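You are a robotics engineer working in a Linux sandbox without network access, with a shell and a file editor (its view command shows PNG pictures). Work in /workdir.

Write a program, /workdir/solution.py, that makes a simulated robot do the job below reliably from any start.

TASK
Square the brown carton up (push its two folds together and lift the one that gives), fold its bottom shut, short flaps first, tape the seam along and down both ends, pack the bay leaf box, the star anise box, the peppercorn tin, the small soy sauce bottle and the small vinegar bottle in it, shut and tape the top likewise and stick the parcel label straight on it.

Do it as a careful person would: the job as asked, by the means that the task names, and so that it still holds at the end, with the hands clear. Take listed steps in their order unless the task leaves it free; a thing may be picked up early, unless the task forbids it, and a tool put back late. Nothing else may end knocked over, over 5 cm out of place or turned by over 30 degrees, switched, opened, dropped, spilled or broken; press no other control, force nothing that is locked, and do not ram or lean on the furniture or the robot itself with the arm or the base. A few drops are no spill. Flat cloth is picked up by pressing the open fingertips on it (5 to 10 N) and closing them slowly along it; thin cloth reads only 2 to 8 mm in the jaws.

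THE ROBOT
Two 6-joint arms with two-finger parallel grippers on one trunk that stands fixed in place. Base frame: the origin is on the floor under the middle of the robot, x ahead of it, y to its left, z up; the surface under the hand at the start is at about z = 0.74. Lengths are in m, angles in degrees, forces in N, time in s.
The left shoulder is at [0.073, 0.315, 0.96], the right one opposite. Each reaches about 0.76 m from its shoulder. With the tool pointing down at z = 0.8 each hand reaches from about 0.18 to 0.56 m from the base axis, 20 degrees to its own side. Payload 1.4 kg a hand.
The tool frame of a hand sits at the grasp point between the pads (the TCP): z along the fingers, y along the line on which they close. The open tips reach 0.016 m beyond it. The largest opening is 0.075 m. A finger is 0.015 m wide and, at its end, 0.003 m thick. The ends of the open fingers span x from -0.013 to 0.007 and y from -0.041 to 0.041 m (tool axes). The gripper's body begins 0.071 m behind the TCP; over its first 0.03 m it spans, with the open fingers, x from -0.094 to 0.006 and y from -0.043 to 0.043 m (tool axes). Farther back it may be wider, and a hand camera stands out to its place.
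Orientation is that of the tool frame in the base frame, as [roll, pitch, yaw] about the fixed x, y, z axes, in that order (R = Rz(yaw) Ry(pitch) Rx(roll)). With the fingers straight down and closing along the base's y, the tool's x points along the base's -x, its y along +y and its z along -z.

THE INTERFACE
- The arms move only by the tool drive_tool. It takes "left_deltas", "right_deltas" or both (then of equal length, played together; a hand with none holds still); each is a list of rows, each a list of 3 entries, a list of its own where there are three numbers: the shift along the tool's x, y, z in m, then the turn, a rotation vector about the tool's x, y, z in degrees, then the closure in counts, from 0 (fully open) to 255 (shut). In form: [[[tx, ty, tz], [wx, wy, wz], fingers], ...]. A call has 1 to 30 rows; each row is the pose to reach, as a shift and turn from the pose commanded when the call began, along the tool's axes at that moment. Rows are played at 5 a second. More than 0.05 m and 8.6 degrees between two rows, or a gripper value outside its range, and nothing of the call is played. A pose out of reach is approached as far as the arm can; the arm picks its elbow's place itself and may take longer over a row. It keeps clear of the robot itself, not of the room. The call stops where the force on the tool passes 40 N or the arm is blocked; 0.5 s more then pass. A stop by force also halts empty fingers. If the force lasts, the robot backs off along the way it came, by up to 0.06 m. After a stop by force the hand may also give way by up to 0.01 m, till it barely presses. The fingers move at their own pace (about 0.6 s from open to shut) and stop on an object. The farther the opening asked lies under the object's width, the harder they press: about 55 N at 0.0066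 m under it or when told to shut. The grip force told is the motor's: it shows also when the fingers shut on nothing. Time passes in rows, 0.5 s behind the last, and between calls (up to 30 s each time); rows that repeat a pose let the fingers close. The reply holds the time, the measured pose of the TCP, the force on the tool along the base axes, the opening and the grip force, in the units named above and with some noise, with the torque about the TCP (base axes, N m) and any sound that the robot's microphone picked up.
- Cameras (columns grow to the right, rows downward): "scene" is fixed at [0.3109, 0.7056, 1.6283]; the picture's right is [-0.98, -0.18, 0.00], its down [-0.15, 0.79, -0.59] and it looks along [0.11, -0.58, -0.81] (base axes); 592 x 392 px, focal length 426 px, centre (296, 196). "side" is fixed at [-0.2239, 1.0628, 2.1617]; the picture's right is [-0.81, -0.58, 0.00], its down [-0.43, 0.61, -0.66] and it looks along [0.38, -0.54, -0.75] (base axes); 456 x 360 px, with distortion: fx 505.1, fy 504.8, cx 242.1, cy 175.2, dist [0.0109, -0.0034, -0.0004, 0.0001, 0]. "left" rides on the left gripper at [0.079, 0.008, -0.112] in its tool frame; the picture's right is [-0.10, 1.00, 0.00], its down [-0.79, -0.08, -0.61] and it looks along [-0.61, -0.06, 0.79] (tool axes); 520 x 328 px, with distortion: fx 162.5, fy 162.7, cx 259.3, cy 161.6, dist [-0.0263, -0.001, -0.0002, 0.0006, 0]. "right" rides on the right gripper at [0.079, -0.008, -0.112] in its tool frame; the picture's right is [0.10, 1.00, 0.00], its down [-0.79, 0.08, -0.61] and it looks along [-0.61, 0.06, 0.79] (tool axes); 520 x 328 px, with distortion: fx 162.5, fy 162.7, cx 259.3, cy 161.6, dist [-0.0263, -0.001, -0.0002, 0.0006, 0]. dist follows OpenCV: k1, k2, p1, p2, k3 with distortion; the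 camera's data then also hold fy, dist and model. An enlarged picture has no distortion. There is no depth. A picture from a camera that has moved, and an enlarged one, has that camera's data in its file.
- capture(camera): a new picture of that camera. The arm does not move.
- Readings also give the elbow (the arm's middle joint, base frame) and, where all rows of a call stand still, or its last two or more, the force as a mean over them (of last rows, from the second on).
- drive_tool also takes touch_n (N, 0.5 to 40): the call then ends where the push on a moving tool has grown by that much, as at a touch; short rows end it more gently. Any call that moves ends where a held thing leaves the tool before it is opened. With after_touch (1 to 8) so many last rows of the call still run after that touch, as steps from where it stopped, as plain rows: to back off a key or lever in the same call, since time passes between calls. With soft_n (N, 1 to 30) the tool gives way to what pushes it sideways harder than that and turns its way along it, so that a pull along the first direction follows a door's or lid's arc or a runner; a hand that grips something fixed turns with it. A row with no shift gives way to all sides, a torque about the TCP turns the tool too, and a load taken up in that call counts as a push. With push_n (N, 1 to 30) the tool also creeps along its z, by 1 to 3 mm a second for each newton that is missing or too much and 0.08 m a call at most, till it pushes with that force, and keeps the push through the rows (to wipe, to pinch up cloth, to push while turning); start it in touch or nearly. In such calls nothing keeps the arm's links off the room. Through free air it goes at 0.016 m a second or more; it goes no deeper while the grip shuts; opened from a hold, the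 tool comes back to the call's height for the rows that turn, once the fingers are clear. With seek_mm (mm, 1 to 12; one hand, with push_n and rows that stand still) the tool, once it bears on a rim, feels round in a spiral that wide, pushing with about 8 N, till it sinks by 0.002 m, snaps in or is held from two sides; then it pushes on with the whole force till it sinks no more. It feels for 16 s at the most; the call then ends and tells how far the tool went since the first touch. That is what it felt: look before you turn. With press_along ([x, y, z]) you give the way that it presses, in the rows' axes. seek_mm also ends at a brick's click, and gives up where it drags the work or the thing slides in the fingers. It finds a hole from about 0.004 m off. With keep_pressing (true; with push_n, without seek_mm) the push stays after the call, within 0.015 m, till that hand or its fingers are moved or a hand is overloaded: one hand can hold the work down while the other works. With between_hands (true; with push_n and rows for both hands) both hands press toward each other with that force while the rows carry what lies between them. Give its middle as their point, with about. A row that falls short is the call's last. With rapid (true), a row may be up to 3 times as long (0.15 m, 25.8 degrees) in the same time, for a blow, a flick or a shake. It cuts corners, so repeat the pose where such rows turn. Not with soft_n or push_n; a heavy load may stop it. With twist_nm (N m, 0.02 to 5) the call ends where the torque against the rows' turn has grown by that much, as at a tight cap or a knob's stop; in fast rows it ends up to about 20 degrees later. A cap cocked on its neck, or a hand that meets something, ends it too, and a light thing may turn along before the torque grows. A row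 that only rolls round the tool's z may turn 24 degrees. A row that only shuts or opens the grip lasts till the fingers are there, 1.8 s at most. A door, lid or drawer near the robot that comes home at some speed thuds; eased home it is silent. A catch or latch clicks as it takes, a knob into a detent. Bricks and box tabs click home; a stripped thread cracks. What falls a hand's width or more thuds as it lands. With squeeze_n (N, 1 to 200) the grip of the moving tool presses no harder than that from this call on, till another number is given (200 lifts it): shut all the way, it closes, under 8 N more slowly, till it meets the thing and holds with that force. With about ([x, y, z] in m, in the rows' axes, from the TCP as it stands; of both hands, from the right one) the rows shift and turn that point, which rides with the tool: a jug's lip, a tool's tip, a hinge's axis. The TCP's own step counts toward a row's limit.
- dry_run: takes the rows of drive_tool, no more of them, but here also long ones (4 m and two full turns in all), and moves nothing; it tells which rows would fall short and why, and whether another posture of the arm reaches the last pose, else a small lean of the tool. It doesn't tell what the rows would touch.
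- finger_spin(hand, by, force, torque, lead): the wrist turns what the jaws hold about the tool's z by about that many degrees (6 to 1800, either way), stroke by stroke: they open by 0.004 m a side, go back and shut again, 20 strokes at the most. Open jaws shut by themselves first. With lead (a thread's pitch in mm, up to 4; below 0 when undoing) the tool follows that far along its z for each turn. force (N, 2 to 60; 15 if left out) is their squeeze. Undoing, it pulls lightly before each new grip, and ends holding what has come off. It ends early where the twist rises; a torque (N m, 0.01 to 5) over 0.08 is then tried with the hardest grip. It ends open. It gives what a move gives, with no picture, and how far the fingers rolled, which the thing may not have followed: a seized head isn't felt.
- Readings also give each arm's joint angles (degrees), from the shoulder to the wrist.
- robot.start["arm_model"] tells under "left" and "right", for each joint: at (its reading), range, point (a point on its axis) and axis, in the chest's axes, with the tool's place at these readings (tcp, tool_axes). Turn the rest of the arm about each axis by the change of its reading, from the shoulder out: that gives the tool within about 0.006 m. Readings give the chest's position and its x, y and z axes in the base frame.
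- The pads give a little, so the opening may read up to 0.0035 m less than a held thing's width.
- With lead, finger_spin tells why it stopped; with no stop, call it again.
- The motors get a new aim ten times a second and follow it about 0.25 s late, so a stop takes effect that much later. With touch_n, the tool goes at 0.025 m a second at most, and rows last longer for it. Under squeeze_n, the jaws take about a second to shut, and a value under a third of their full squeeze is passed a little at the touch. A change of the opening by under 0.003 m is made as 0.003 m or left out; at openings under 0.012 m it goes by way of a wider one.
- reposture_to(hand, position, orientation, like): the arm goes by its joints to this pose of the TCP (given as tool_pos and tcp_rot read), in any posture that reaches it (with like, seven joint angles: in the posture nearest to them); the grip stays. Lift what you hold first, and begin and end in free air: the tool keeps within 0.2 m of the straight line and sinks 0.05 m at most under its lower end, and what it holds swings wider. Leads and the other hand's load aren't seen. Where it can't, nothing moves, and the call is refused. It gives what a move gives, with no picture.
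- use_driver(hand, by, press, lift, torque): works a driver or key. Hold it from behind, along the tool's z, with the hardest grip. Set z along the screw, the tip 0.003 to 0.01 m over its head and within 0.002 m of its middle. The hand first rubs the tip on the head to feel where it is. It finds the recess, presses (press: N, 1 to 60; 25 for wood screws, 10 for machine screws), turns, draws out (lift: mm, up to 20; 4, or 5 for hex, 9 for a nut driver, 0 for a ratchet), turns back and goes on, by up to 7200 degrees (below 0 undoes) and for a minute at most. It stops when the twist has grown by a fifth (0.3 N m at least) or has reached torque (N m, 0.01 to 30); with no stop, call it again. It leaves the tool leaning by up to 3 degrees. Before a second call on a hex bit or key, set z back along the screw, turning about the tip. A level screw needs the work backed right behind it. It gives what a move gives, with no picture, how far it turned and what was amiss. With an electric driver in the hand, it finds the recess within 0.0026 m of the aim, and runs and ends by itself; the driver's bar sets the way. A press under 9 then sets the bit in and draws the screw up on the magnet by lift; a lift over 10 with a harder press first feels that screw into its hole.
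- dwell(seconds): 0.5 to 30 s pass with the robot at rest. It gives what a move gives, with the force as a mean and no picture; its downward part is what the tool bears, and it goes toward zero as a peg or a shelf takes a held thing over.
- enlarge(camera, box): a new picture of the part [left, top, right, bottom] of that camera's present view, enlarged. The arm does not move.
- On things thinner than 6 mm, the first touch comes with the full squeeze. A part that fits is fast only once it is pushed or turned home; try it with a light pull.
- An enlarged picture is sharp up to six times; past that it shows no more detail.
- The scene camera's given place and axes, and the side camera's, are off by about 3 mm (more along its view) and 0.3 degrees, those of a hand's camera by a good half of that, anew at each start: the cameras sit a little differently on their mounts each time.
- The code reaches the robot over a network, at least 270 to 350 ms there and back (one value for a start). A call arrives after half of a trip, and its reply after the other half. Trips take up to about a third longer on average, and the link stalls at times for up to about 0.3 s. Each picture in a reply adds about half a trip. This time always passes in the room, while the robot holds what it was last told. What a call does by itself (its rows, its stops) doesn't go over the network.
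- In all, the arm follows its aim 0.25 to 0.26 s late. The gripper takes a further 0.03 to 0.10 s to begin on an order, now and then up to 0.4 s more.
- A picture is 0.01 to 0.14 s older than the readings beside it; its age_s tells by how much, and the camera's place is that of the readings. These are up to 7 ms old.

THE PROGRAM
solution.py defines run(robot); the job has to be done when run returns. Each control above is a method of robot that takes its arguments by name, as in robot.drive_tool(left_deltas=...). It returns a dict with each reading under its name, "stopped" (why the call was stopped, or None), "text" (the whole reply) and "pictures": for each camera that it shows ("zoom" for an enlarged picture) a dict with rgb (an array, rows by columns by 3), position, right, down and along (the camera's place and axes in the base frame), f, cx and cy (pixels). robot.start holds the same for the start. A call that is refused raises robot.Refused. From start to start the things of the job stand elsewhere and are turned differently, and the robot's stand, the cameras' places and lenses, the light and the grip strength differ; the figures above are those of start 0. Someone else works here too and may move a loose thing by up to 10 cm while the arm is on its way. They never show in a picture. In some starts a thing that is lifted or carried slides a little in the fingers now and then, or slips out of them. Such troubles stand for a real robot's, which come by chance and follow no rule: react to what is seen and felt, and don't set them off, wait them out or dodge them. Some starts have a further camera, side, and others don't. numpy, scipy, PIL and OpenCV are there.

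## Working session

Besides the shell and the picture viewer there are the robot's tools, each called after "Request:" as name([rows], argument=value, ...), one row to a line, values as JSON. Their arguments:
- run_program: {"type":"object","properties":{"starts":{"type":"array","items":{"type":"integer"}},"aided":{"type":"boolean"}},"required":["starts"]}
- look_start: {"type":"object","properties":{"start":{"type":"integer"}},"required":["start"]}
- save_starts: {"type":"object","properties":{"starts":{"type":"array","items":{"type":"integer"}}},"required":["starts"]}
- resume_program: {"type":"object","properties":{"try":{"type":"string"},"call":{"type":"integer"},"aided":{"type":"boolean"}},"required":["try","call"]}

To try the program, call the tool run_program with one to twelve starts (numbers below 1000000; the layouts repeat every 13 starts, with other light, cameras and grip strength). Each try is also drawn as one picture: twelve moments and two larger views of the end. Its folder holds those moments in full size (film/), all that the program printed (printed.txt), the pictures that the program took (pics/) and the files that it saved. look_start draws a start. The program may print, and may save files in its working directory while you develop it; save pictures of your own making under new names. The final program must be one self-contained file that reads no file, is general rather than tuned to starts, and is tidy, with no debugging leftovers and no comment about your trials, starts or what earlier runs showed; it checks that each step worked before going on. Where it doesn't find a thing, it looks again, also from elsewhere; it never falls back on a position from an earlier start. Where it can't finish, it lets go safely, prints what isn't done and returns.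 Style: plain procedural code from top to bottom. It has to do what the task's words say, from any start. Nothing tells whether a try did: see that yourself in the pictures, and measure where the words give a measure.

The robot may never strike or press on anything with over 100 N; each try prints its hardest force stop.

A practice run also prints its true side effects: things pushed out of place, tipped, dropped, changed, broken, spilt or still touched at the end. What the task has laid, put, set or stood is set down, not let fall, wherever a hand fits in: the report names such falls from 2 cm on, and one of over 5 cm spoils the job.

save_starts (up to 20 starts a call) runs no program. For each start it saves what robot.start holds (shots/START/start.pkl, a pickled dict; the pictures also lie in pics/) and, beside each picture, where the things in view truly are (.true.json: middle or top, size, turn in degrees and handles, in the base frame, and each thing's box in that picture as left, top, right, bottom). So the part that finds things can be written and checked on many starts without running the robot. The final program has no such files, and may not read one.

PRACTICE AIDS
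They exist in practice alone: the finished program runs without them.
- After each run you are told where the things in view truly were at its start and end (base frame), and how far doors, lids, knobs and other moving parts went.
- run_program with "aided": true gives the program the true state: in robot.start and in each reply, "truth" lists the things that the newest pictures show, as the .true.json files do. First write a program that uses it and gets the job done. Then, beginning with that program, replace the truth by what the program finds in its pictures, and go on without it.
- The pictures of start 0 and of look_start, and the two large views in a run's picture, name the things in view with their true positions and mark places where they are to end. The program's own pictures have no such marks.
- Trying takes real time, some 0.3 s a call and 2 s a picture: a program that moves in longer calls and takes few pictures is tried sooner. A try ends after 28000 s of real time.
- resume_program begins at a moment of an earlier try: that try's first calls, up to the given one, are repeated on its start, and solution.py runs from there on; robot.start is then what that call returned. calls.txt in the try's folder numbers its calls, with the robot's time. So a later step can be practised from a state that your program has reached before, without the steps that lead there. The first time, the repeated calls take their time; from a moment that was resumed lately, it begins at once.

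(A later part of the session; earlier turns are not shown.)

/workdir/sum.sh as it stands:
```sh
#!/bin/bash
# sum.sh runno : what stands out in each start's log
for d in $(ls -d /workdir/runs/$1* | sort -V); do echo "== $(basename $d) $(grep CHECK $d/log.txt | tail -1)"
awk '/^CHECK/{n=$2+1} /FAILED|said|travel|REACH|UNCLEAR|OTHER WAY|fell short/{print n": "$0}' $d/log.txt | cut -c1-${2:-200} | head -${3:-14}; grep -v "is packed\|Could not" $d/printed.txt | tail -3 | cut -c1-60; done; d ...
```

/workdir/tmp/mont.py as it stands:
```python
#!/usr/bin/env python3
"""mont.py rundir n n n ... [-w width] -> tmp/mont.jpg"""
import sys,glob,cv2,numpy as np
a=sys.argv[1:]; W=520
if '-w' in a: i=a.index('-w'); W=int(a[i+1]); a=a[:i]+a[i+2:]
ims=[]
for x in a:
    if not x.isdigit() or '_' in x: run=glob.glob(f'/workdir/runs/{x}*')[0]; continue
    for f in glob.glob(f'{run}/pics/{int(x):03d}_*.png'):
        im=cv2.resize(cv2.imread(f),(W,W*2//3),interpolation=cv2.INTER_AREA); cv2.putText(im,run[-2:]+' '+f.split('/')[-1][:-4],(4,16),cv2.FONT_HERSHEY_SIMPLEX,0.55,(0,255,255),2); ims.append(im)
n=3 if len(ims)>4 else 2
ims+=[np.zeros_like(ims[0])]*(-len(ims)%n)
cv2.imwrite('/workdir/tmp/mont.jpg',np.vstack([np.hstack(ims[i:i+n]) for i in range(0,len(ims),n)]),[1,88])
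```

```bash
cd /workdir && ./sum.sh 104 170 8; grep -c anchored runs/104*/log.txt | tr '\n' ' '; for f in runs/104_start*/log.txt; do grep -q "label grip" $f && { grep -h "label grip\|label on\|dab" $f | sed 's/label //' | grep -v CHECK | tr -s ' ' | tr '\n' '|' | cut -c1-330; echo; }; done
```

```text
== 104_start65 CHECK 13 put the tape gun back t=1798.8 cpu=142 08:26 281MB
== 104_start66 CHECK 13 put the tape gun back t=1789.5 cpu=140 08:26 281MB
6: said 837.3 stopped in row 5 (right hand): the held thing left the tool; the commanded pose is now the measured one
6: FAILED the arm stopped in row 5 (right hand): the held thing left the tool; the commanded pose is now the measured one [' stand_from_end(W, there)', ' File "solution.p
== 104_start67 CHECK 13 put the tape gun back t=1782.5 cpu=141 08:26 280MB
== 104_start68 CHECK 13 put the tape gun back t=1834.2 cpu=163 08:27 299MB
== 104_start69 CHECK 6 turn it over t=897.7 cpu=92 08:02 280MB
6: REACH ["right hand out of reach, approached as far as the arm can: row 1 (row 1: the arm can't take that pose from this posture; short by 0.0 m and 4.0 degrees)"] [(ar
7: said 1043.1 stopped in row 6 (left hand): the held thing left the tool; the commanded pose is now the measured one
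7: FAILED the arm stopped in row 6 (left hand): the held thing left the tool; the commanded pose is now the measured one [' File "solution.py", line 2292, in pack_good', 
7: FAILED the small vinegar bottle is out of reach [' step()', ' File "solution.py", line 2314, in pack', ' ~~~~~~~~~^^^^^^^^^^^^^^^^^^^^^', ' take_good(name, grip[None],
Not done: pack the goods; fold its top flaps; tape its top; 
== 104_start70 CHECK 13 put the tape gun back t=1752.2 cpu=149 08:24 298MB
6: REACH ["right hand out of reach, approached as far as the arm can: row 1 (row 1: the arm can't take that pose from this posture; short by 0.0 m and 4.0 degrees)"] [(ar
11: REACH ["right hand out of reach, approached as far as the arm can: row 1 (row 1: the arm can't take that pose from this posture; short by 0.0 m and 3.0 degrees)"] [(a
== 104_start71 CHECK 13 put the tape gun back t=1906.7 cpu=159 08:29 299MB
== 104_start72 CHECK 13 put the tape gun back t=1886.8 cpu=160 08:29 295MB
== 104_start73 CHECK 6 turn it over t=909.1 cpu=97 08:02 281MB
7: FAILED the peppercorn tin is out of reach [' step()', ' File "solution.py", line 2314, in pack', ' ~~~~~~~~~^^^^^^^^^^^^^^^^^^^^^', ' take_good(name, grip[None], [0])'
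7: FAILED the peppercorn tin is out of reach [' step()', ' File "solution.py", line 2314, in pack', ' ~~~~~~~~~^^^^^^^^^^^^^^^^^^^^^', ' take_good(name, *any_grips(name))
Not done: pack the goods; fold its top flaps; tape its top; 
== 104_start74 CHECK 13 put the tape gun back t=1816.8 cpu=153 08:25 305MB
08:31:05
runs/104_start65/log.txt:0 runs/104_start66/log.txt:0 runs/104_start67/log.txt:0 runs/104_start68/log.txt:0 runs/104_start69/log.txt:0 runs/104_start70/log.txt:0 runs/104_start71/log.txt:0 runs/104_start72/log.txt:0 runs/104_start73/log.txt:0 runs/104_start74/log.txt:0 grip [45 1 32 180] 0.8|on [-14 -65] 39.3 0.18 miss [-101 -327] 32|on [33 21] 6.9 0.67 miss [6 -30] 3|dab right 11 1.0|on [0 1] 5.1 0.94 miss [-7 4] 0|

grip [45 1 32 180] 0.71|on [36 -53] 45.4 0.31 miss [-61 -360] 49|on [33 22] 2.2 0.7 miss [3 -37] -1|dab right 11 0.88|on [6 -2] 1.3 0.81 miss [-9 -4] -0|

grip [-30 -1 24 180] 0.7|on [18 -22] 12.0 0.37 miss [-98 -373] -19|on [13 7] 1.0 0.76 miss [-5 -8] 2|dab right 10 0.85|on [3 6] -2.0 0.94 miss [-7 -2] 1|

grip [30 1 32 180] 0.79|on [9 -51] 35.2 0.16 miss [-40 -334] 36|on [4 13] -1.3 0.85 miss [4 -1] 3|on [5 7] -1.5 0.9 miss [3 -1] -0|dab left 10 1.0|on [-1 7] -3.9 0.9 miss [5 2] 1|

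grip [45 1 32 180] 0.66|on [14 -51] 37.2 0.2 miss [-58 -358] 23|on [1 -1] 12.3 0.64 miss [-6 -3] 5|dab right 9 1.0|on [-1 -3] 6.3 0.93 miss [-7 0] 0|

grip [30 1 32 180] 0.68|on [-44 -50] -18.7 0.07 miss [-84 -462] -7|on [-3 6] 25.9 0.47 miss [0 -5] 20|dab left 10 0.9|on [-4 -1] 5.0 0.94 miss [-6 -1] 0|

grip [15 1 32 180] 0.68|on [-13 -51] -35.7 0.18 miss [-60 -416] -28|on [-5 5] 4.3 0.8 miss [2 2] 2|on [-5 6] 3.1 0.85 miss [-1 0] 4|dab right 11 1.0|on [-3 6] 0.5 0.94 miss [1 2] 1|

grip [45 1 32 180] 0.81|on [-9 -52] -35.8 0.2 miss [-50 -441] -42|on [5 11] 11.7 0.7 miss [0 -3] 9|dab right 11 0.33|on [3 8] 4.2 0.92 miss [-1 0] 1|
```

```bash
cd /workdir && sed -n '/CHECK 6/,$p' runs/104_start69/log.txt | cut -c1-170 | tail -22; echo; sed -n '/CHECK 6/,$p' runs/104_start73/log.txt | grep "take\|FAIL\|staging" | cut -c1-150; grep "seen" runs/104_start73/log.txt | head -10 | cut -c1-100
```

```text
seen star anise box [0.498 0.328 0.764] 62 0.64 miss [-5 2] -1 [0.64 0.64 0.59 0.48 0.48]
took 0.0441 [0 0 -1]
carton [341 96] moved [1 -1] 0 0.23/0.44/159 miss [1 -5] -0
put [0 -1 1] 0.0441
in star anise box [4 -4 -5]
take small vinegar bottle score 1.0 tool [0.492 -0.587 -0.643]
seen small vinegar bottle [0.594 0.371 0.784] 0 0.47 miss [-5 0] -63 [0.43 0.43 0.43 0.42 0.39]
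took 0.042 [1 0 -1]
put [-1 0 1] 0.042
staging [280 400]
take small vinegar bottle score 0.87 tool [0.061 -0.106 -0.993]
seen small vinegar bottle [0.28 0.398 0.78 ] 0 0.68 miss [-6 2] 158 [0.6 0.59 0.59 0.13 0.11]
took 0.0255 [-1 -2 -2]
said 1043.1 stopped in row 6 (left hand): the held thing left the tool; the commanded pose is now the measured one
FAILED the arm stopped in row 6 (left hand): the held thing left the tool; the commanded pose is now the measured one [' File "solution.py", line 2292, in pack_good', ' ~
last: ['left_joint angles: [-38.0, -3.6, 0.0, 123.3, 60.9, 82.2, 82.1]', 'right_joint angles: [-9.7, -24.9, 0.0, 119.1, 61.2, 86.0, -8.5]', "left joints allow a turn abou
carton [338 99] moved [-2 3] 0 0.24/1.00/400 miss [-1 -1] -0
take small vinegar bottle score 0.87 tool [0.061 -0.106 -0.993]
seen small vinegar bottle [0.338 0.42 0.762] 109 0.63 miss [-7 4] 17 [0.57 0.14 0.13 0.12]
take small vinegar bottle score -4.78 tool [-0.958 -0.267 -0.106]
FAILED the small vinegar bottle is out of reach [' step()', ' File "solution.py", line 2314, in pack', ' ~~~~~~~~~^^^^^^^^^^^^^^^^^^^^^', ' take_good(name, grip[None], [0
last: ['left_joint angles: [-37.8, -3.6, 0.0, 125.6, 57.5, 81.9, 81.9]', 'right_joint angles: [-9.6, -24.9, 0.0, 119.1, 61.2, 86.0, -8.4]', "left joints allow a turn abou

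take peppercorn tin score 1.0 tool [0.672 0.119 -0.731]
take peppercorn tin score -0.01 tool [0. 0.682 -0.731]
take peppercorn tin score -1.17 tool [0.522 -0.438 -0.731]
FAILED the peppercorn tin is out of reach [' step()', ' File "solution.py", line 2314, in pack', ' ~~~~~~~~~^^^^^^^^^^^^^^^^^^^^^', ' take_good(name, 
take small soy sauce bottle score 1.0 tool [0.565 -0.1 -0.819]
staging [274 450]
take small soy sauce bottle score 0.88 tool [-0.042 0.115 -0.993]
take bay leaf box score 0.76 tool [-0.189 0.614 -0.766]
take star anise box score 0.6 tool [-0.174 0.619 -0.766]
take small vinegar bottle score 1.0 tool [0.664 -0.242 -0.707]
staging [299 425]
take small vinegar bottle score 0.88 tool [-0.024 0.066 -0.998]
take peppercorn tin score -1.17 tool [-0.03 0.171 -0.985]
FAILED the peppercorn tin is out of reach [' step()', ' File "solution.py", line 2314, in pack', ' ~~~~~~~~~^^^^^^^^^^^^^^^^^^^^^', ' take_good(name, 
seen carton [0.402 0.198 0.74 ] 0 1.3 miss [-8 -2] 0 [0.69 0.38]
seen board [0.599 0.095 0.745] -95 0.72 [0.54 0.54 0.54 0.31]
seen gun [0.428 -0.069 0.769] -89 0.65 miss [19 51] -82 [0.5 0.5 0.5 0.48]
seen label [0.383 -0.309 0.815] -101 0.81 miss [-6 -1] 0 [0.6 0.59 0.56 0.45]
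seen tray [0.494 0.538 0.752] 18 0.91 [0.7 0.7 0.29 0.24]
seen bay leaf box [0.476 0.465 0.76 ] 17 0.52 miss [-7 0] -1 [0.34 0.31 0.23 0.06]
seen star anise box [0.437 0.591 0.764] 16 0.55 miss [-6 2] -2 [0.49 0.49 0.29 0.29]
seen small soy sauce bottle [0.567 0.451 0.784] 0 0.61 miss [-8 -1] -18 [0.49 0.49 0.49 0.49]
seen small vinegar bottle [0.536 0.551 0.784] 0 0.68 miss [-7 -2] -18 [0.47 0.47 0.47 0. ]
seen peppercorn tin [0.502 0.649 0.772] 0 0.81 miss [-7 -3] -18 [0.61 0.61 0.61 0.29]
```

```bash
cd /workdir && sed -n '/CHECK 6/,$p' runs/104_start73/log.txt | head -8 | cut -c1-150; python3 - <<'E'
import cv2,numpy as np,glob
ims=[]
for s in (65,66,70,71,74,67):
    d=f'/workdir/runs/104_start{s}'
    fs=sorted(glob.glob(d+'/pics/*.png'),key=lambda f:int(f.split('/')[-1].split('_')[0]))
    L=[f for f in fs if 'left' in f]
    # the two consecutive left pictures around 'laid'
    idx=[i for i,f in enumerate(fs) if 'left' in f and 'zoom' in fs[min(i+1,len(fs)-1)] and 'right' not in fs[i-1]]
    print(s,[f.split('/')[-1][:-4] for f in fs[-26:]])
E
```

```text
CHECK 6 turn it over t=909.1 cpu=97 08:02 281MB
take peppercorn tin score 1.0 tool [0.672 0.119 -0.731]
seen peppercorn tin [0.506 0.654 0.772] 0 0.38 miss [-3 2] -18 [0.35 0.35 0.23 0.18 0.16]
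seen peppercorn tin [0.505 0.654 0.772] 0 0.38 miss [-4 2] -18 [0.36 0.31 0.31 0.25 0.13]
seen peppercorn tin [0.378 0.784 0.772] 0 0.77 miss [-131 132] -18 [0.74 0.68 0.68 0.66 0.46]
take peppercorn tin score -0.01 tool [0. 0.682 -0.731]
seen peppercorn tin [0.434 0.884 0.768] 0 0.89 miss [-75 232] -18 [0.89 0.89 0.88 0.88 0.82]
take peppercorn tin score -1.17 tool [0.522 -0.438 -0.731]
65 ['852_zoom', '853_left', '854_right', '855_zoom', '858_zoom', '859_right', '869_zoom', '870_zoom', '871_left', '872_right', '881_left', '882_zoom', '883_left', '884_right', '891_left', '942_zoom', '943_left', '944_right', '945_zoom', '946_left', '947_right', '948_zoom', '951_zoom', '952_right', '965_zoom', '966_right']
66 ['837_left', '838_right', '839_zoom', '842_zoom', '843_right', '851_zoom', '852_right', '853_zoom', '854_left', '855_right', '864_left', '865_zoom', '866_left', '867_right', '875_left', '926_zoom', '927_left', '928_right', '929_zoom', '930_left', '931_right', '932_zoom', '935_zoom', '936_right', '948_zoom', '949_right']
70 ['813_zoom', '814_zoom', '815_zoom', '816_left', '817_right', '826_left', '827_zoom', '828_zoom', '829_left', '830_right', '837_left', '889_zoom', '890_zoom', '891_left', '892_right', '893_zoom', '894_zoom', '895_left', '896_right', '897_zoom', '900_zoom', '901_zoom', '902_right', '914_zoom', '915_zoom', '916_right']
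71 ['887_right', '888_zoom', '889_zoom', '890_left', '891_right', '901_left', '902_zoom', '903_zoom', '904_left', '905_right', '912_left', '962_zoom', '963_zoom', '964_left', '965_right', '966_zoom', '967_zoom', '968_left', '969_right', '970_zoom', '973_zoom', '974_zoom', '975_right', '987_zoom', '988_zoom', '989_right']
74 ['859_zoom', '860_zoom', '861_zoom', '862_left', '863_right', '872_left', '873_zoom', '874_zoom', '875_left', '876_right', '884_left', '935_zoom', '936_zoom', '937_left', '938_right', '939_zoom', '940_zoom', '941_left', '942_right', '943_zoom', '946_zoom', '947_zoom', '948_right', '960_zoom', '961_zoom', '962_right']
67 ['822_zoom', '823_left', '824_right', '825_zoom', '828_zoom', '829_right', '836_zoom', '837_zoom', '838_left', '839_right', '849_left', '850_zoom', '851_left', '852_right', '859_left', '910_zoom', '911_left', '912_right', '913_zoom', '914_left', '915_right', '916_zoom', '919_zoom', '920_right', '933_zoom', '934_right']
```

```bash
cd /workdir && python3 tmp/mont.py 104_start65 882 883 884 104_start70 827 829 830 104_start71 902 904 905
```

```text
(no output)
```

View /workdir/tmp/mont.jpg

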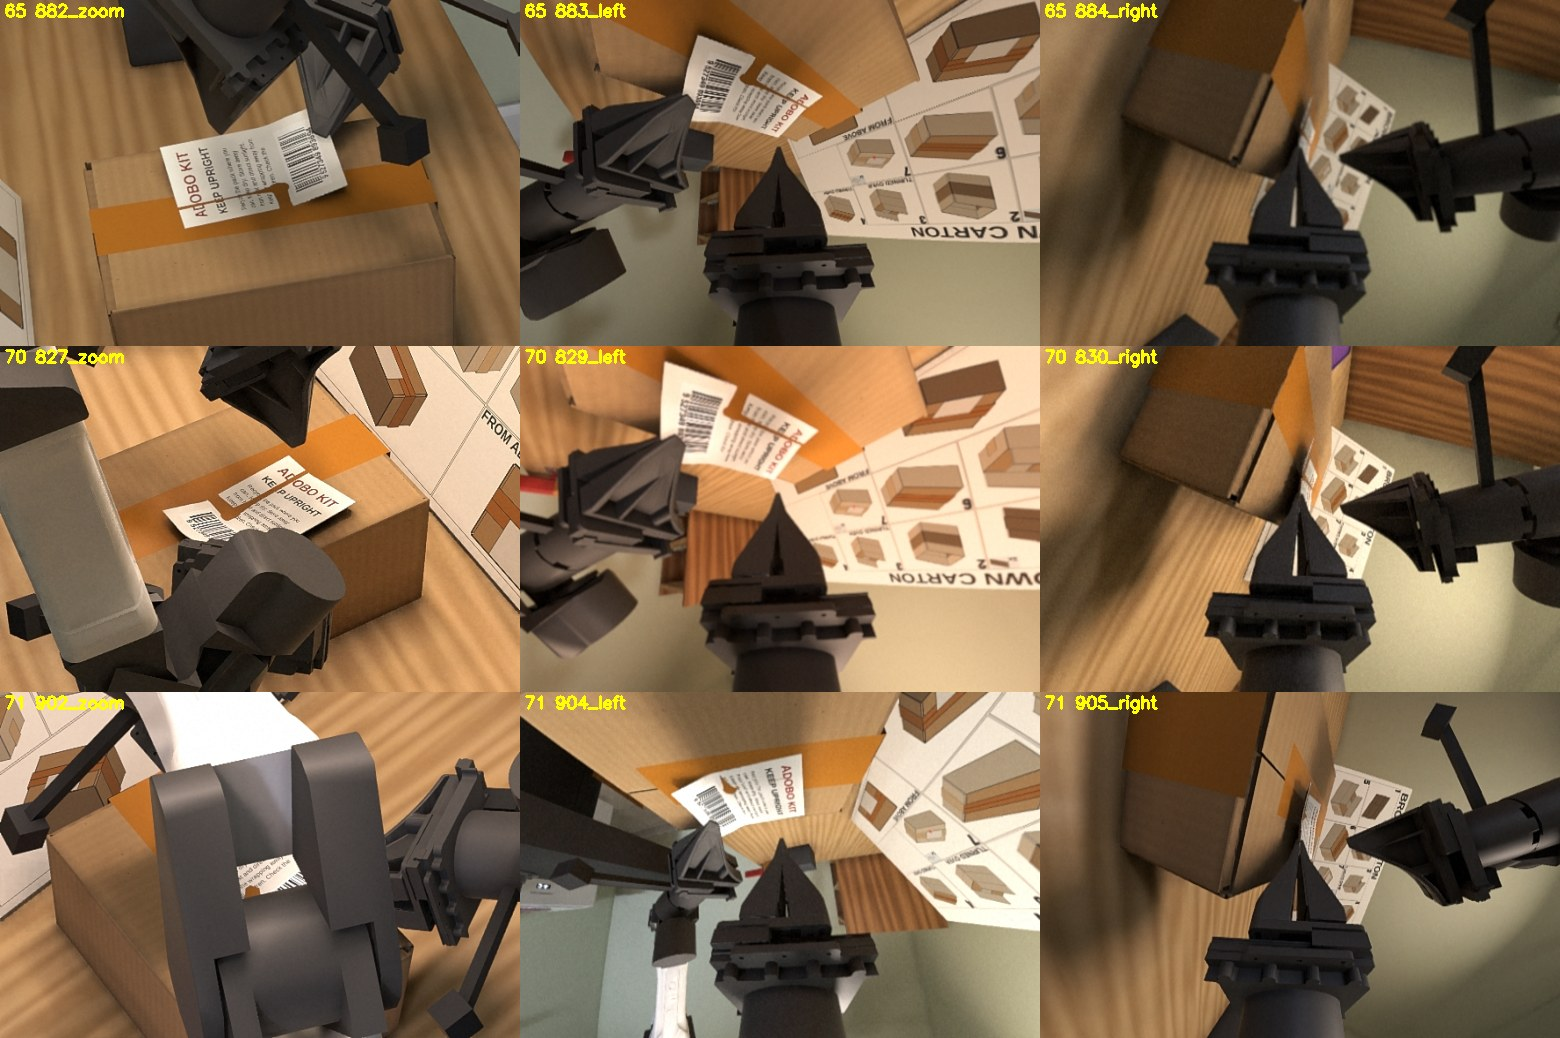

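```bash
cd /workdir; wc -l new/*.py; cat new/n_label.py
```

```text
   125 new/a_base.py
   179 new/b_arm.py
   230 new/c_move.py
   220 new/d_see.py
   249 new/e_things.py
    64 new/f_shapes.py
   136 new/g_room.py
   122 new/g_sight.py
    86 new/h_gun.py
   242 new/i_open.py
   191 new/j_flaps.py
   163 new/k_tape.py
   147 new/l_turn.py
   173 new/m_pack.py
   175 new/n_label.py
    76 new/z_run.py
  2578 total
# ---------------------------------------------------------------- the label

LABEL_BALLS = np.array([[x, y, -0.02 - y / 3, 0.02] for x in (-0.025, 0.025) for y in (-0.03, 0, 0.03)])
DABS = np.array([tip_at(NONE, leaning(way, tilt, roll)) for way in (0, 90, 180, 270) for tilt in (10, 20, 30) for roll in ((90, -90) if way % 180 else (0, 180))])
PRESSES = np.array([tip_at(0.03 * Y, leaning(way, tilt, roll)) for way in range(0, 360, 45) for tilt in (22, 38) for roll in range(0, 360, 90)])


def label_spot(turn):
    """The label's place in the carton's frame: in the middle of the near flap, along the seam."""
    return placed(-0.034, 0, TOP, turn)


def label_grip(skew, flip, tilt):
    """The tool's pose, in the label's frame, for pinching its free end."""
    return tip_at([0.025 * sin(skew), -0.045 - 0.004 * sin(skew) ** 2, 0], leaning(90 + skew, 90 - tilt, 90 * flip))


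def label_options():
    """Ways to pinch the label on its feeder and to lay it, as (skew, flip, tilt, turn), with the room for each pinch."""
    options = np.array(list(itertools.product(range(-90, 91, 15), (1, -1), (8, 16, 24, 32, 40), (0, 180))))
    T = S["things"]["label"] @ np.array([label_grip(*option[:3]) for option in options])
    return options, np.min([ease("right", one, room("label"), (), 0.03) for one in (T, backed(T, 0.05), moved(T, 0.06 * UP))], 0)


def laying(option, height=0.0):
    return moved(label_spot(option[3]) @ label_grip(*option[:2], 26), (height + 0.004) * UP)


def drawn_out(T, out, up):
    return moved(T, up * UP - out * unit(T[:3, 2] * (X + Y)))


def laying_ways(options):
    """The tool's poses, in the carton's frame, for laying the label, for coming to it and for leaving it."""
    return [np.array([drawn_out(laying(option), out, up) for option in options]) for out, up in ((0, 0), (0, 0.07), (0.04, 0.04))]


def holding(B, option):
    """The left hand's pose, in the carton's frame, for holding the label down while the right hand lets it go, and the room it has."""
    poses = label_spot(option[3]) @ PRESSES
    score = press_room(B, poses, room("carton"), np.vstack([outline("right", B @ T[0]) for T in laying_ways([option])]))
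    return poses[score.argmax()], score.max()


def label_flaws(options):
    return np.abs(options[:, 0]) / 500 + np.maximum(options[:, 2] - 20, 0) / 100


def sliding(B, then):
    return [B @ pose(PIVOT)] + line(B @ pose(PIVOT), then @ pose(PIVOT), 0.02, 5.0)


def labelling_place(B, nip_choice):
    """A place off the gun's home where the right hand can lay the label on the carton."""
    options, score = label_options()
    score = np.minimum(score, 0.7) - label_flaws(options)
    options = np.unique(options[score > score.max() - 0.1] * [1, 1, 0, 1], axis=0)
    ways = laying_ways(options)
    needs = [("right", T, 0.012, None) for T in ways]
    needs += [(hand, pose(PIVOT + 0.035 * SIDE[hand] * X) @ nip_choice[hand][0], WIDE, None) for hand in HANDS]

    def further(then):
        laid = np.min([ease("right", then @ T, room("carton"), (), 0.012) for T in ways], 0)
        laid = max(min(laid[k], holding(then, options[k])[1]) for k in np.argsort(-laid)[:3])
        return min(*[score.max() for score in nip_scores(nip_choice, sliding(B, then)).values()], laid, 0.75) - np.dot(apart(B, then), [0.25, 0.0008])

    return best_place(needs, ON_BOTTOM, np.arange(0, 141, 10), further, 0.025, avoid=[block(S["gun's home"], [-0.19, -0.08, -0.03], [0.16, 0.07, 0.1])])[0]


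def shift_carton():
    then = S["things"]["carton"] = carry(labelling_place, sliding)
    rest(*HANDS)
    find_carton()
    log("  shifted", truth_line("shifted"))  #dbg
    if not close(S["things"]["carton"], then, 0.03, 15):
        raise Trouble("the carton has not come along")


def label_on(T, least):
    """The label's pose if the half away from its free end lies flat near the pose T and shows that clearly, else None."""
    found, score = find(glance(T[:3, 3], 0.12), HALF_LABEL_PROBES, T[2, 3], T[:2, 3] - 0.04, T[:2, 3] + 0.04, yaw_of(T) + np.arange(-24, 25, 6), 0.008)
    log("  label on", mm((inv(T) @ found)[:2, 3]), round(yaw_of(inv(T) @ found), 1), round(score, 2), true_miss("label", found))  #dbg
    return found if score > least else None


def label_option():
    """The best way to pinch the label and to lay it on the carton where that stands."""
    B, (options, score) = S["things"]["carton"], label_options()
    for T in laying_ways(options):
        score = np.minimum(score, ease("right", B @ T, room("carton"), (), 0.012))
    few = np.argsort(label_flaws(options) - np.minimum(score, 0.7))[:12]
    options, score = options[few], np.minimum(score[few], [holding(B, option)[1] for option in options[few]])
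    k = (np.minimum(score, 0.7) - label_flaws(options)).argmax()
    log("  label grip", options[k], score[k].round(2))  #dbg
    return options[k]


def take_label():
    """Pinches the label's free end and peels it off the feeder; returns how it is pinched."""
    S["things"].setdefault("label", S["things"]["feeder"])
    for _ in range(5):
        option = label_option()
        grip = label_grip(*option[:3])
        travel("right", backed(S["things"]["label"] @ grip, 0.055), room(), 0.03)
        stayed = look_again("label", ["right"])
        L = S["things"]["feeder"] = S["things"]["label"]
        if not stayed:
            continue
        go("right", backed(L @ grip, 0.035), step=0.012)
        settle("right", backed(L @ grip, 0.035), 3)
        go("right", told("right") @ pose([0, 0, 0.035]), step=0.01)
        settle("right", L @ grip, 3)
        jaws("right", 0.0, squeeze_n=40)
        go("right", *[moved(told("right"), up * UP - back * L[:3, 1]) for up, back in ((0.02, 0.008), (0.09, 0.02))], step=0.008)
        S["load"]["right"] = carried(inv(grip), LABEL_BALLS)
        travel("right", S["things"]["carton"] @ laying(option, 0.085), room("label"))
        if label_on(L, 0.45) is None:
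            S["things"].pop("label")
            return option
        S["load"]["right"] = None
    raise Trouble("the label could not be taken")


def lay_label(option):
    """Lowers the label on its spot and shifts it there until it lies straight; the left hand holds it down while the right one lets go."""
    if not find_carton(()):
        travel("right", S["things"]["carton"] @ laying(option, 0.085), room())
    B = aimed = S["things"]["carton"]
    spot = S["label spot"] = label_spot(option[3])
    for height in (0.085, 0.06, 0.04, 0.025, 0.012, 0.004, 0.0):
        servo({"right": effort(B @ laying(option, height))})
    S["load"]["right"], hold = None, holding(B, option)[0]
    travel("left", moved(B @ hold, 0.05 * UP), room(), 0.0)
    shot("laid", "left")  #dbg
    for _ in range(2):
        lies = label_on(B @ spot, 0.8)
        if lies is None or close(lies, B @ spot, 0.01, 3.5):
            break
        aimed = B @ spot @ inv(lies) @ aimed
        for height in (0.015, 0.015, 0.004, 0.0):
            servo({"right": effort(aimed @ laying(option, height))})
        with contextlib.suppress(Trouble):
            find_carton(())
        B = S["things"]["carton"]
    press_down(B @ hold, 9)
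    jaws("right", 0.012)
    go("right", drawn_out(told("right"), 0.028, 0), drawn_out(told("right"), 0.04, 0.04), step=0.006)
    shot("let go", "left")  #dbg
    go("left", here("left"), moved(here("left"), 0.05 * UP), step=0.015)


def press_label():
    """Presses the label on with the fingertips, from its middle outward; rubbing would drag the carton."""
    L = S["things"]["carton"] @ S["label spot"]
    corners = [L @ pose([x, y, z]) @ DABS for x in (-0.026, 0.026) for y in (-0.05, 0.05) for z in (0, 0.05)]
    score = np.array([np.min([ease(hand, T, room("carton")) for T in corners], 0) for hand in HANDS])
    h, k = np.unravel_index(score.argmax(), score.shape)
    hand, dab = HANDS[h], DABS[k]
    log("  dab", hand, k, score[h, k].round(2))  #dbg
    rest(OTHER[hand])
    travel(hand, L @ pose(0.045 * UP) @ dab, room(), 0.0)
    for x in (0, 0.026, -0.026):
        for y in (0, 0.016, 0.033, 0.049, -0.016, -0.033, -0.049):
            over, down = L @ pose([x, y, 0.01]) @ dab, L @ pose([x, y, 0]) @ dab
            servo({hand: effort(over)}, 0.02)
            play({hand: [moved(T, S["trim"][hand]) for T in [down] + [pushing(hand, down, -7 * UP)] * 3 + [over]]})
    go(hand, moved(told(hand), 0.04 * UP))
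    rest(hand)
    find_carton()
    lies = label_on(S["things"]["carton"] @ S["label spot"], 0.4)
    shot("labelled", "scene", radius=0.14)  #dbg
    if lies is None or apart(lies, S["things"]["carton"] @ S["label spot"])[1] > 8:
        raise Trouble("the label does not lie straight on the carton")
```

```bash
cd /workdir; cat new/m_pack.py new/g_room.py
```

```text
# ---------------------------------------------------------------- packing

PAD, FLOOR = np.array([-0.004, 0.0, 0.006]), CARD - HALF[2]
HOLDS = {"bay leaf box": (0.022, 14), "star anise box": (0.029, 14), "peppercorn tin": (0.044, 20), "small soy sauce bottle": (0.078, 25), "small vinegar bottle": (0.078, 25)}


def good_grip(name, lean, along=0.0, tilt=0.0, lower=0.0):
    """The tool's pose in the frame of one of the goods, closing across it and leaning toward its -y."""
    return tip_at([0, along, HOLDS[name][0] - lower - GOODS[name]["size"][2] / 2], rot(Y, tilt) @ leaning(-90, lean), PAD)


def girth(name, grip):
    """How wide one of the goods is where a grip takes it; a bottle's cap is narrower than its body."""
    return 0.025 if apply(grip, PAD)[2] > 0.025 else GOODS[name]["size"][0]


def slots():
    """For each of the goods its pose in the carton as it is let go, and the grip that gets it there.

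    All keep out of the left end, which the short flap there swings through."""
    def by_reach(*names):
        return sorted(names, key=lambda name: np.linalg.norm((S["things"][name][:3, 3] - ARM["left"]["point"][0])[:2]) if name in S["things"] else 0)

    (lower, upper), (near, far), places = by_reach(*list(GOODS)[:2]), by_reach(*list(GOODS)[3:]), {}
    for name, x, y, z, tilt, lean in (("peppercorn tin", -0.04, -0.072, 0, 17, 43), (near, 0.025, 0.016, -CARD, -4, -7), (lower, 0.031, None, 0, -14, 40),
                                      (far, -0.03, 0.008, -CARD, 6, -4), (upper, 0.029, None, GOODS[lower]["size"][2], -12, 40)):
        size = GOODS[name]["size"]
        middle = y or max(-0.067, size[1] / 2 + 0.009 - HALF[1])
        P = pose([x, middle, FLOOR + z + size[0] / 2 * sin(abs(tilt))], rot(Y, tilt)) @ pose(size[2] / 2 * UP)
        places[name] = P, good_grip(name, lean, 0 if y else -0.067 - middle)
    return places


def entry(P, grip):
    """Poses of the tool from over the flaps down to a slot; a steep hand leans more while it is high up, where the wrist would be at its end."""
    T, rise = P @ grip, ON_FLAPS + 0.025 - P[2, 3] + np.linalg.norm(grip[:3, 3]) / 2 + 0.02
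    more = max(0, 24 + math.degrees(math.asin(grip[1, 2])))
    return [tip_at(apply(T, PAD) + height * UP, rot(X, -more * ramp(height, 0.07, rise)) @ T[:3, :3], PAD) for height in (rise, 0.75 * rise, 0.5 * rise, 0.25 * rise, 0.012, 0.003, 0)]


def good_balls(name):
    x, y, z = GOODS[name]["size"] / 2
    return np.array([[0, b * (y - x), c * max(z - x, 0), 1.15 * x] for b in (-1, 1) for c in (-1, 1)])


def ways_to_take(name, grips):
    """The frames that one of the goods can be given where it stands, each with each of the grips, and the room that the hand has for them."""
    T = S["things"][name]
    frames = np.repeat(T @ pose(NONE, rot(UP, np.arange(0.0, 360, 10 if GOODS[name]["round"] else 180))), len(grips), 0)
    grips = np.tile(grips, (len(frames) // len(grips), 1, 1))
    blocks = room(name, "tray")
    score = np.min([ease("left", moved(frames @ grips, above * UP), blocks, (), girth(name, grips[0]) + 0.02) for above in (0, 0.04, 0.09)], 0)
    return frames, grips, np.minimum(score, 20 * (0.38 - np.abs((frames @ grips)[:, 2, 1])))


def any_grips(name):
    """Grips for moving one of the goods, and their flaws; a bottle is taken by its body where there is room."""
    for lower in [0.04, 0] if "bottle" in name else [0]:
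        grips = np.array([good_grip(name, lean, along, tilt, lower) for lean in range(-10, 56, 5) for along in ([0] if GOODS[name]["round"] else (-0.012, 0, 0.012)) for tilt in (0, -14, 14)])
        if ways_to_take(name, grips)[2].max() > 0.4:
            break
    return grips, 1.2 * np.abs(grips[:, 2, 1])


def take_good(name, grips, flaws):
    """Grips one of the goods with the best of some grips and lifts it."""
    wide, higher = girth(name, grips[0]), 0.0
    for _ in range(6):
        frames, options, score = ways_to_take(name, grips)
        k = (np.minimum(score, 0.75) + 0.1 * score - np.resize(flaws, len(score))).argmax()
        log("  take", name, "score", score[k].round(2), "tool", (frames[k] @ options[k])[:3, 2])  #dbg
        if score[k] < -0.3:
            raise Trouble(f"the {name} is out of reach")
        spin = inv(S["things"][name]) @ frames[k]
        travel("left", moved(frames[k] @ options[k], 0.085 * UP), room(), WIDE)
        if not look_again(name, ["left"]):
            continue
        P = S["things"][name] = S["things"][name] @ spin
        T = P @ pose(higher * UP) @ options[k]
        S["opening"]["left"] = min(wide + 0.024, WIDE)
        go("left", moved(T, 0.035 * UP), step=0.015)
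        settle("left", moved(T, 0.035 * UP))
        go("left", moved(told("left"), -0.035 * UP), step=0.01)
        settle("left", T, 3)
        jaws("left", 0.0, squeeze_n=HOLDS[name][1])
        log("  took", width("left"), mm(tip_of("left") - apply(T, TIP)))  #dbg
        if -0.005 < width("left") - wide < (0.0035 if wide < 0.03 else 0.008):
            hold("left", name, options[k], good_balls(name))
            return go("left", moved(T, 0.01 * UP), moved(T, 0.1 * UP), step=0.02)
        higher += 0.004 * np.sign(width("left") - wide)
        jaws("left", min(wide + 0.024, WIDE))
        go("left", moved(T, 0.09 * UP), step=0.02)
        S["things"][name] = P @ inv(spin)
    raise Trouble(f"the {name} could not be gripped")


def put_good(way):
    """Takes what the left hand holds down a way of tool poses, lets it go and comes back."""
    name = S["held"]["left"]["name"]
    for T in way[:1] + way[:-1]:
        miss = servo({"left": effort(T)}, 0.015)["left"]
        if np.abs(miss).max() > 0.005: log("  down", mm(T[2, 3] - way[-1][2, 3]), mm(miss), width("left"))  #dbg
    miss = servo({"left": effort(way[-1], -1.5 * UP, free=UP)})["left"]
    log("  put", mm(miss), width("left"))  #dbg
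    if miss[2] > 0.016:
        raise Trouble(f"the {name} does not go down to its place")
    jaws("left", width("left") + 0.01)
    empty("left")
    for T in way[-3::-1]:
        servo({"left": effort(T)}, 0.02)


def stand_good(P):
    """Stands what the left hand holds at P, on the table or the tray."""
    name, grip = S["held"]["left"]["name"], S["held"]["left"]["grip"]
    way = [moved(P @ grip, height * UP) for height in (0.09, 0.04, 0.012, 0.003, 0)]
    travel("left", way[0], room())
    put_good(way)
    S["things"][name] = pose(P[:3, 3]) if GOODS[name]["round"] and P[2, 2] > 0.9 else P


def staging_place(name, grips):
    """A free place on the table where one of the goods can be both put down and taken with these grips."""
    size, blocks = GOODS[name]["size"], room()
    P = flat_poses(lattice((S["edges"][0] + 0.06, -0.1), (0.58, 0.68), 0.025, np.arange(0, 360, 15)), TABLE + size[2] / 2)
    score = (gaps(P[:, :3, 3], blocks[1:]) - size[1] / 2) / 0.04
    for grip, above in itertools.product(grips, (0, 0.1)):
        P, score = P[score > 0.3], score[score > 0.3]
        score = np.minimum(score, ease("left", moved(P @ grip, above * UP), blocks, (), WIDE))
    return P[score.argmax()]


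def pack_good(name, P, grip):
    if ways_to_take(name, grip[None])[2].max() < 0.45:
        take_good(name, *any_grips(name))
        stand_good(staging_place(name, [S["held"]["left"]["grip"], grip]))
        log("  staging", mm(S["things"][name][:2, 3]))  #dbg
    take_good(name, grip[None], [0])
    for _ in range(4):
        travel("left", S["things"]["carton"] @ entry(P, grip)[0], room())
        if find_carton(["left"]):
            break
    put_good([S["things"]["carton"] @ T for T in entry(P, grip)])
    shot(name, "left"); log("  in", name, mm(apply(inv(true_carton()), D["recent"][name]["centre"] + D["shift"]) - P[:3, 3]) if name in D["recent"] else "", truth_line())  #dbg


def next_good(places):
    """Of the goods still to be packed, the one that is freest to take; the upper box waits for the lower."""
    lowest_box = min(GOODS, key=lambda name: places[name][0][2, 3] if name in places and not GOODS[name]["round"] else 9)
    ready = [name for name in places if GOODS[name]["round"] or name == lowest_box]
    scores = [max(min(ways_to_take(name, places[name][1][None])[2].max(), 0.7), min(ways_to_take(name, any_grips(name)[0])[2].max(), 0.7) - 0.25) for name in ready]
    return ready[np.argmax(scores)]


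def pack():
    rest("right")
    places = S["slots"]
    while any(name in S["things"] for name in GOODS):
        name = next_good({name: place for name, place in places.items() if name in S["things"]})
        pack_good(name, *places[name])
    rest("left")


def packing_place():
    """Where the open carton can be packed without being in the way of the goods, and both its short flaps can be gripped."""
    places, blocks = S.setdefault("slots", slots()), room("carton", *GOODS)
    takes = [frames @ grips for name in places if name in S["things"] for frames, grips, _ in [ways_to_take(name, np.array([good_grip(name, lean) for lean in (10, 25, 40)]))]]

    def further(B):
        return min([ease("left", T, blocks + [block(B, [-ON_SIDE, -END, -0.1], [ON_SIDE, END, ON_FLAPS])], (), WIDE, spare=0.03).max() for T in takes] + [between_arms(B)])

    needs = [("left", entry(P, grip)[k], girth(name, grip) + 0.01, None) for name, (P, grip) in places.items() for k in (-1, 2, 0)]
    return best_place(needs + SLIDING_NEEDS, ON_BOTTOM, np.arange(10, 81, 10), further)[0]
# ---------------------------------------------------------------- the room

SHAPES = {"board": ([-0.212, 0, -0.1], [0.212, 0.305, 0.003]), "feeder": ([-0.06, -0.028, -0.075], [0.06, 0.085, -0.001]),
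          "label": ([-0.038, -0.057, -0.002], [0.038, 0, 0]), "tray": ([-0.094, -0.154, -0.012], [0.094, 0.154, 0]),
          **{name: (-good["size"] / 2, good["size"] / 2) for name, good in GOODS.items()}}


def known_blocks(*but):
    """Blocks that fill the things on the table, except for those named; a flap's name leaves out that flap."""
    things = {name: T for name, T in S["things"].items() if name not in but}
    blocks = [block(things[name], *corners) for name, corners in SHAPES.items() if name in things]
    if "gun" in things:
        blocks += gun_blocks(things["gun"])
    if "carton" in things:
        blocks += carton_blocks(things["carton"], S["upper"], S["lower"], but) if S["upper"] else [block(things["carton"], [-0.127, -0.26, 0], [0.127, 0.11, 0.008])]
    return blocks


def room(*but):
    """Blocks for the table, for what stands at its two ends and for the things on it."""
    near, right = S["edges"]
    return [block(pose(), [near, -1.2, 0.6], [1.2, 1.2, TABLE]), block(pose(), [near + 0.1, right - 0.06, 0], [1.2, -2, 2]),
            block(pose(), [near + 0.1, right + 1.33, 0], [1.2, 2, 2])] + known_blocks(*but)


def glance(place, radius=0.2, hands=HANDS):
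    """Pictures of a place from the fixed cameras and from those hands that see it."""
    pictures = [look(camera, place, radius) for camera in S["whole"]]
    for hand in hands:
        lens = here(hand) @ pose(LENS)
        if unit(place - lens[:3, 3]) @ lens[:3, :3] @ [-0.61, 0, 0.79] > 0.55:
            pictures.append(look(hand))
    return pictures


def without(picture, blocks):
    """A picture in which some blocks, and whatever is in line with them, count as hidden."""
    sight, grid = picture["sight"].copy(), np.array(list(itertools.product(np.linspace(-1, 1, 7), repeat=3)))
    for back, half in blocks:
        places = apply(inv(back), grid * (half + 0.003))
        places = places[(places - picture["T"][:3, 3]) @ picture["T"][:3, 2] > 0.02]
        if len(places):
            cv2.fillConvexPoly(sight, cv2.convexHull(project(picture, places)[0].astype(np.int32)), 0)
    return dict(picture, sight=sight, colours=colours(picture))


def search(name, pictures, near=None, within=0.13, step=0.012):
    """A thing's pose and whether it shows clearly; it is sought near a place if one is given."""
    low, high = ((0.25, -0.7), (0.8, 0.75)) if near is None else (near[:2] - within, near[:2] + within)
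    pictures, old = [without(picture, known_blocks(name, "feeder" if name == "label" else "tray")) for picture in pictures], S["things"].get(name)
    if name == "carton":
        T, score = find_flat(pictures, np.maximum(low, (0.3, -0.15)), np.minimum(high, (0.66, 0.4)), old)
    elif name == "board":
        T, score = find(pictures, BOARD_PROBES, TABLE + 0.005, (0.52, -0.3), (0.85, 0.25), np.arange(-18, 19, 6), 1.5 * step, BOARD)
    elif name == "gun":
        T, score = find(pictures, GUN_PROBES, GUN_LYING, low, high, np.arange(-180, 180, 12), 1.5 * step)
    elif name == "label":
        T, score = find(pictures, np.vstack([LABEL_PROBES, weighed(FEEDER_PROBES, 0.5)]), TABLE + 0.075, low, high, np.arange(-140, -39, 10), 1.3 * step)
    elif name == "tray":
        T, score = find(pictures, TRAY_PROBES, TABLE + 0.012, np.maximum(low, (0.3, 0)), high, np.arange(0, 180, 7.5), step)
    else:
        good, turns = GOODS[name], np.arange(-180, 180, 15)
        floor = TABLE + 0.004 * (np.abs(apply(inv(S["things"]["tray"]), near)[:2]) < (0.085, 0.145)).all()
        T, score = find(pictures, good["probes"], floor + good["size"][2] / 2, low, high, [0] if good["round"] else turns, step / (1 + good["round"]), old=old)
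        if good["round"] and name in S["dropped"]:
            toppled = find(pictures, good["probes"], floor + good["size"][0] / 2, low, high, turns, step, pose(NONE, rot(X, 90)))
            T, score = max((T, score), toppled, key=lambda found: found[1])
    log("  seen", name, T[:3, 3], round(yaw_of(T)), round(score, 2), true_miss(name, T), D.pop("pooled", ""))  #dbg
    search_seen(name, pictures, T, score)  #dbg
    return T, score > 0.4


def find_all(pictures):
    things = S["things"] = {}
    for name in ["carton", "board", "gun", "label", "tray", *sorted(GOODS, key=lambda name: "tin" in name)]:
        near = things["tray"][:3, 3] if name in GOODS else None
        T, clear = search(name, pictures, near, 0.15)
        if not clear:
            T, clear = search(name, glance(T[:3, 3], 0.3) + pictures, near, 0.2, 0.008)
        if not clear:
            raise Trouble(f"the {name} is not to be seen")
        things[name] = T
    things["feeder"] = things["label"]
    S["edges"] = table_edges(pictures)


def survey():
    open_cameras()
    pictures, rows = measure_arms()
    S.update(survey=([{key: picture[key] for key in ("camera", "given", "read")} for picture in pictures], rows), upper=None, lower=None)
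    for hand in HANDS:
        travel(hand, rest_pose(hand), [block(pose(), [0.2, -1, 0.6], [1.2, 1, 0.85])])
    pictures += [look(camera, np.array([0.48, y, TABLE]), 0.22) for camera in S["whole"] for y in (-0.35, 0.0, 0.4)] + [look(hand) for hand in HANDS]
    find_all(pictures)
    record("survey", pictures)  #dbg


def lookout(hand, place, facing=UP):
    """A free pose from which a hand's camera sees a place well, from the side that the place faces."""
    T = forward(ARM[hand], np.random.default_rng(0).uniform([-55, -25, 50, -10, 30, -100], [55, 60, 140, 75, 150, 100], (6000, 6)))[0]
    to = place - T[:, :3, 3] - T[:, :3, :3] @ LENS
    view = np.minimum((unit(to) * (T[:, :3, :3] @ [-0.2, 0, 0.98])).sum(1), 0.85) + np.minimum(-unit(to) @ facing, 0.65) - 2 * np.abs(np.linalg.norm(to, axis=1) - 0.27)
    few = np.argsort(-view)[:600]
    score = ease(hand, T[few], room(), other_arm(hand), width(hand), S["load"][hand], 0.06, 0.0)
    return T[few][(2 * np.minimum(score, 0.7) + view[few]).argmax()]


def look_out(hands, place):
    """Sends some hands to where they see a place well; returns where they came from."""
    stations = {hand: told(hand) for hand in reversed(list(hands))}
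    for hand in hands:
        travel(hand, lookout(hand, place), room())
    return stations


def has_stayed(name, T, stations):
    """Notes a thing's new pose and tells whether it is about the old one; if so, hands that went to look return to their stations."""
    S["things"][name], stayed = T, close(S["things"][name], T, 0.02, 11)
    for hand in stations if stayed else ():
        travel(hand, stations[hand], room())
    return stayed


def look_again(name, hands=HANDS):
    """Finds a thing anew near where it was last seen, at need from elsewhere; tells whether it has stayed there."""
    place, pictures = S["things"][name][:3, 3], []
    for k, (radius, within, step) in enumerate(((0.25 if name == "carton" else 0.2, 0.13, 0.012), (0.33, 0.13, 0.008), (0.3, 0.25, 0.009))):
        stations = look_out(hands if k == 2 else (), place)
        pictures = pictures * (k < 2) + glance(place, radius, hands)
        T, clear = search(name, pictures, place, within, step)
        if clear:
            S["last seen in"] = pictures
            return has_stayed(name, T, stations)
    raise Trouble(f"the {name} is not to be seen")
```

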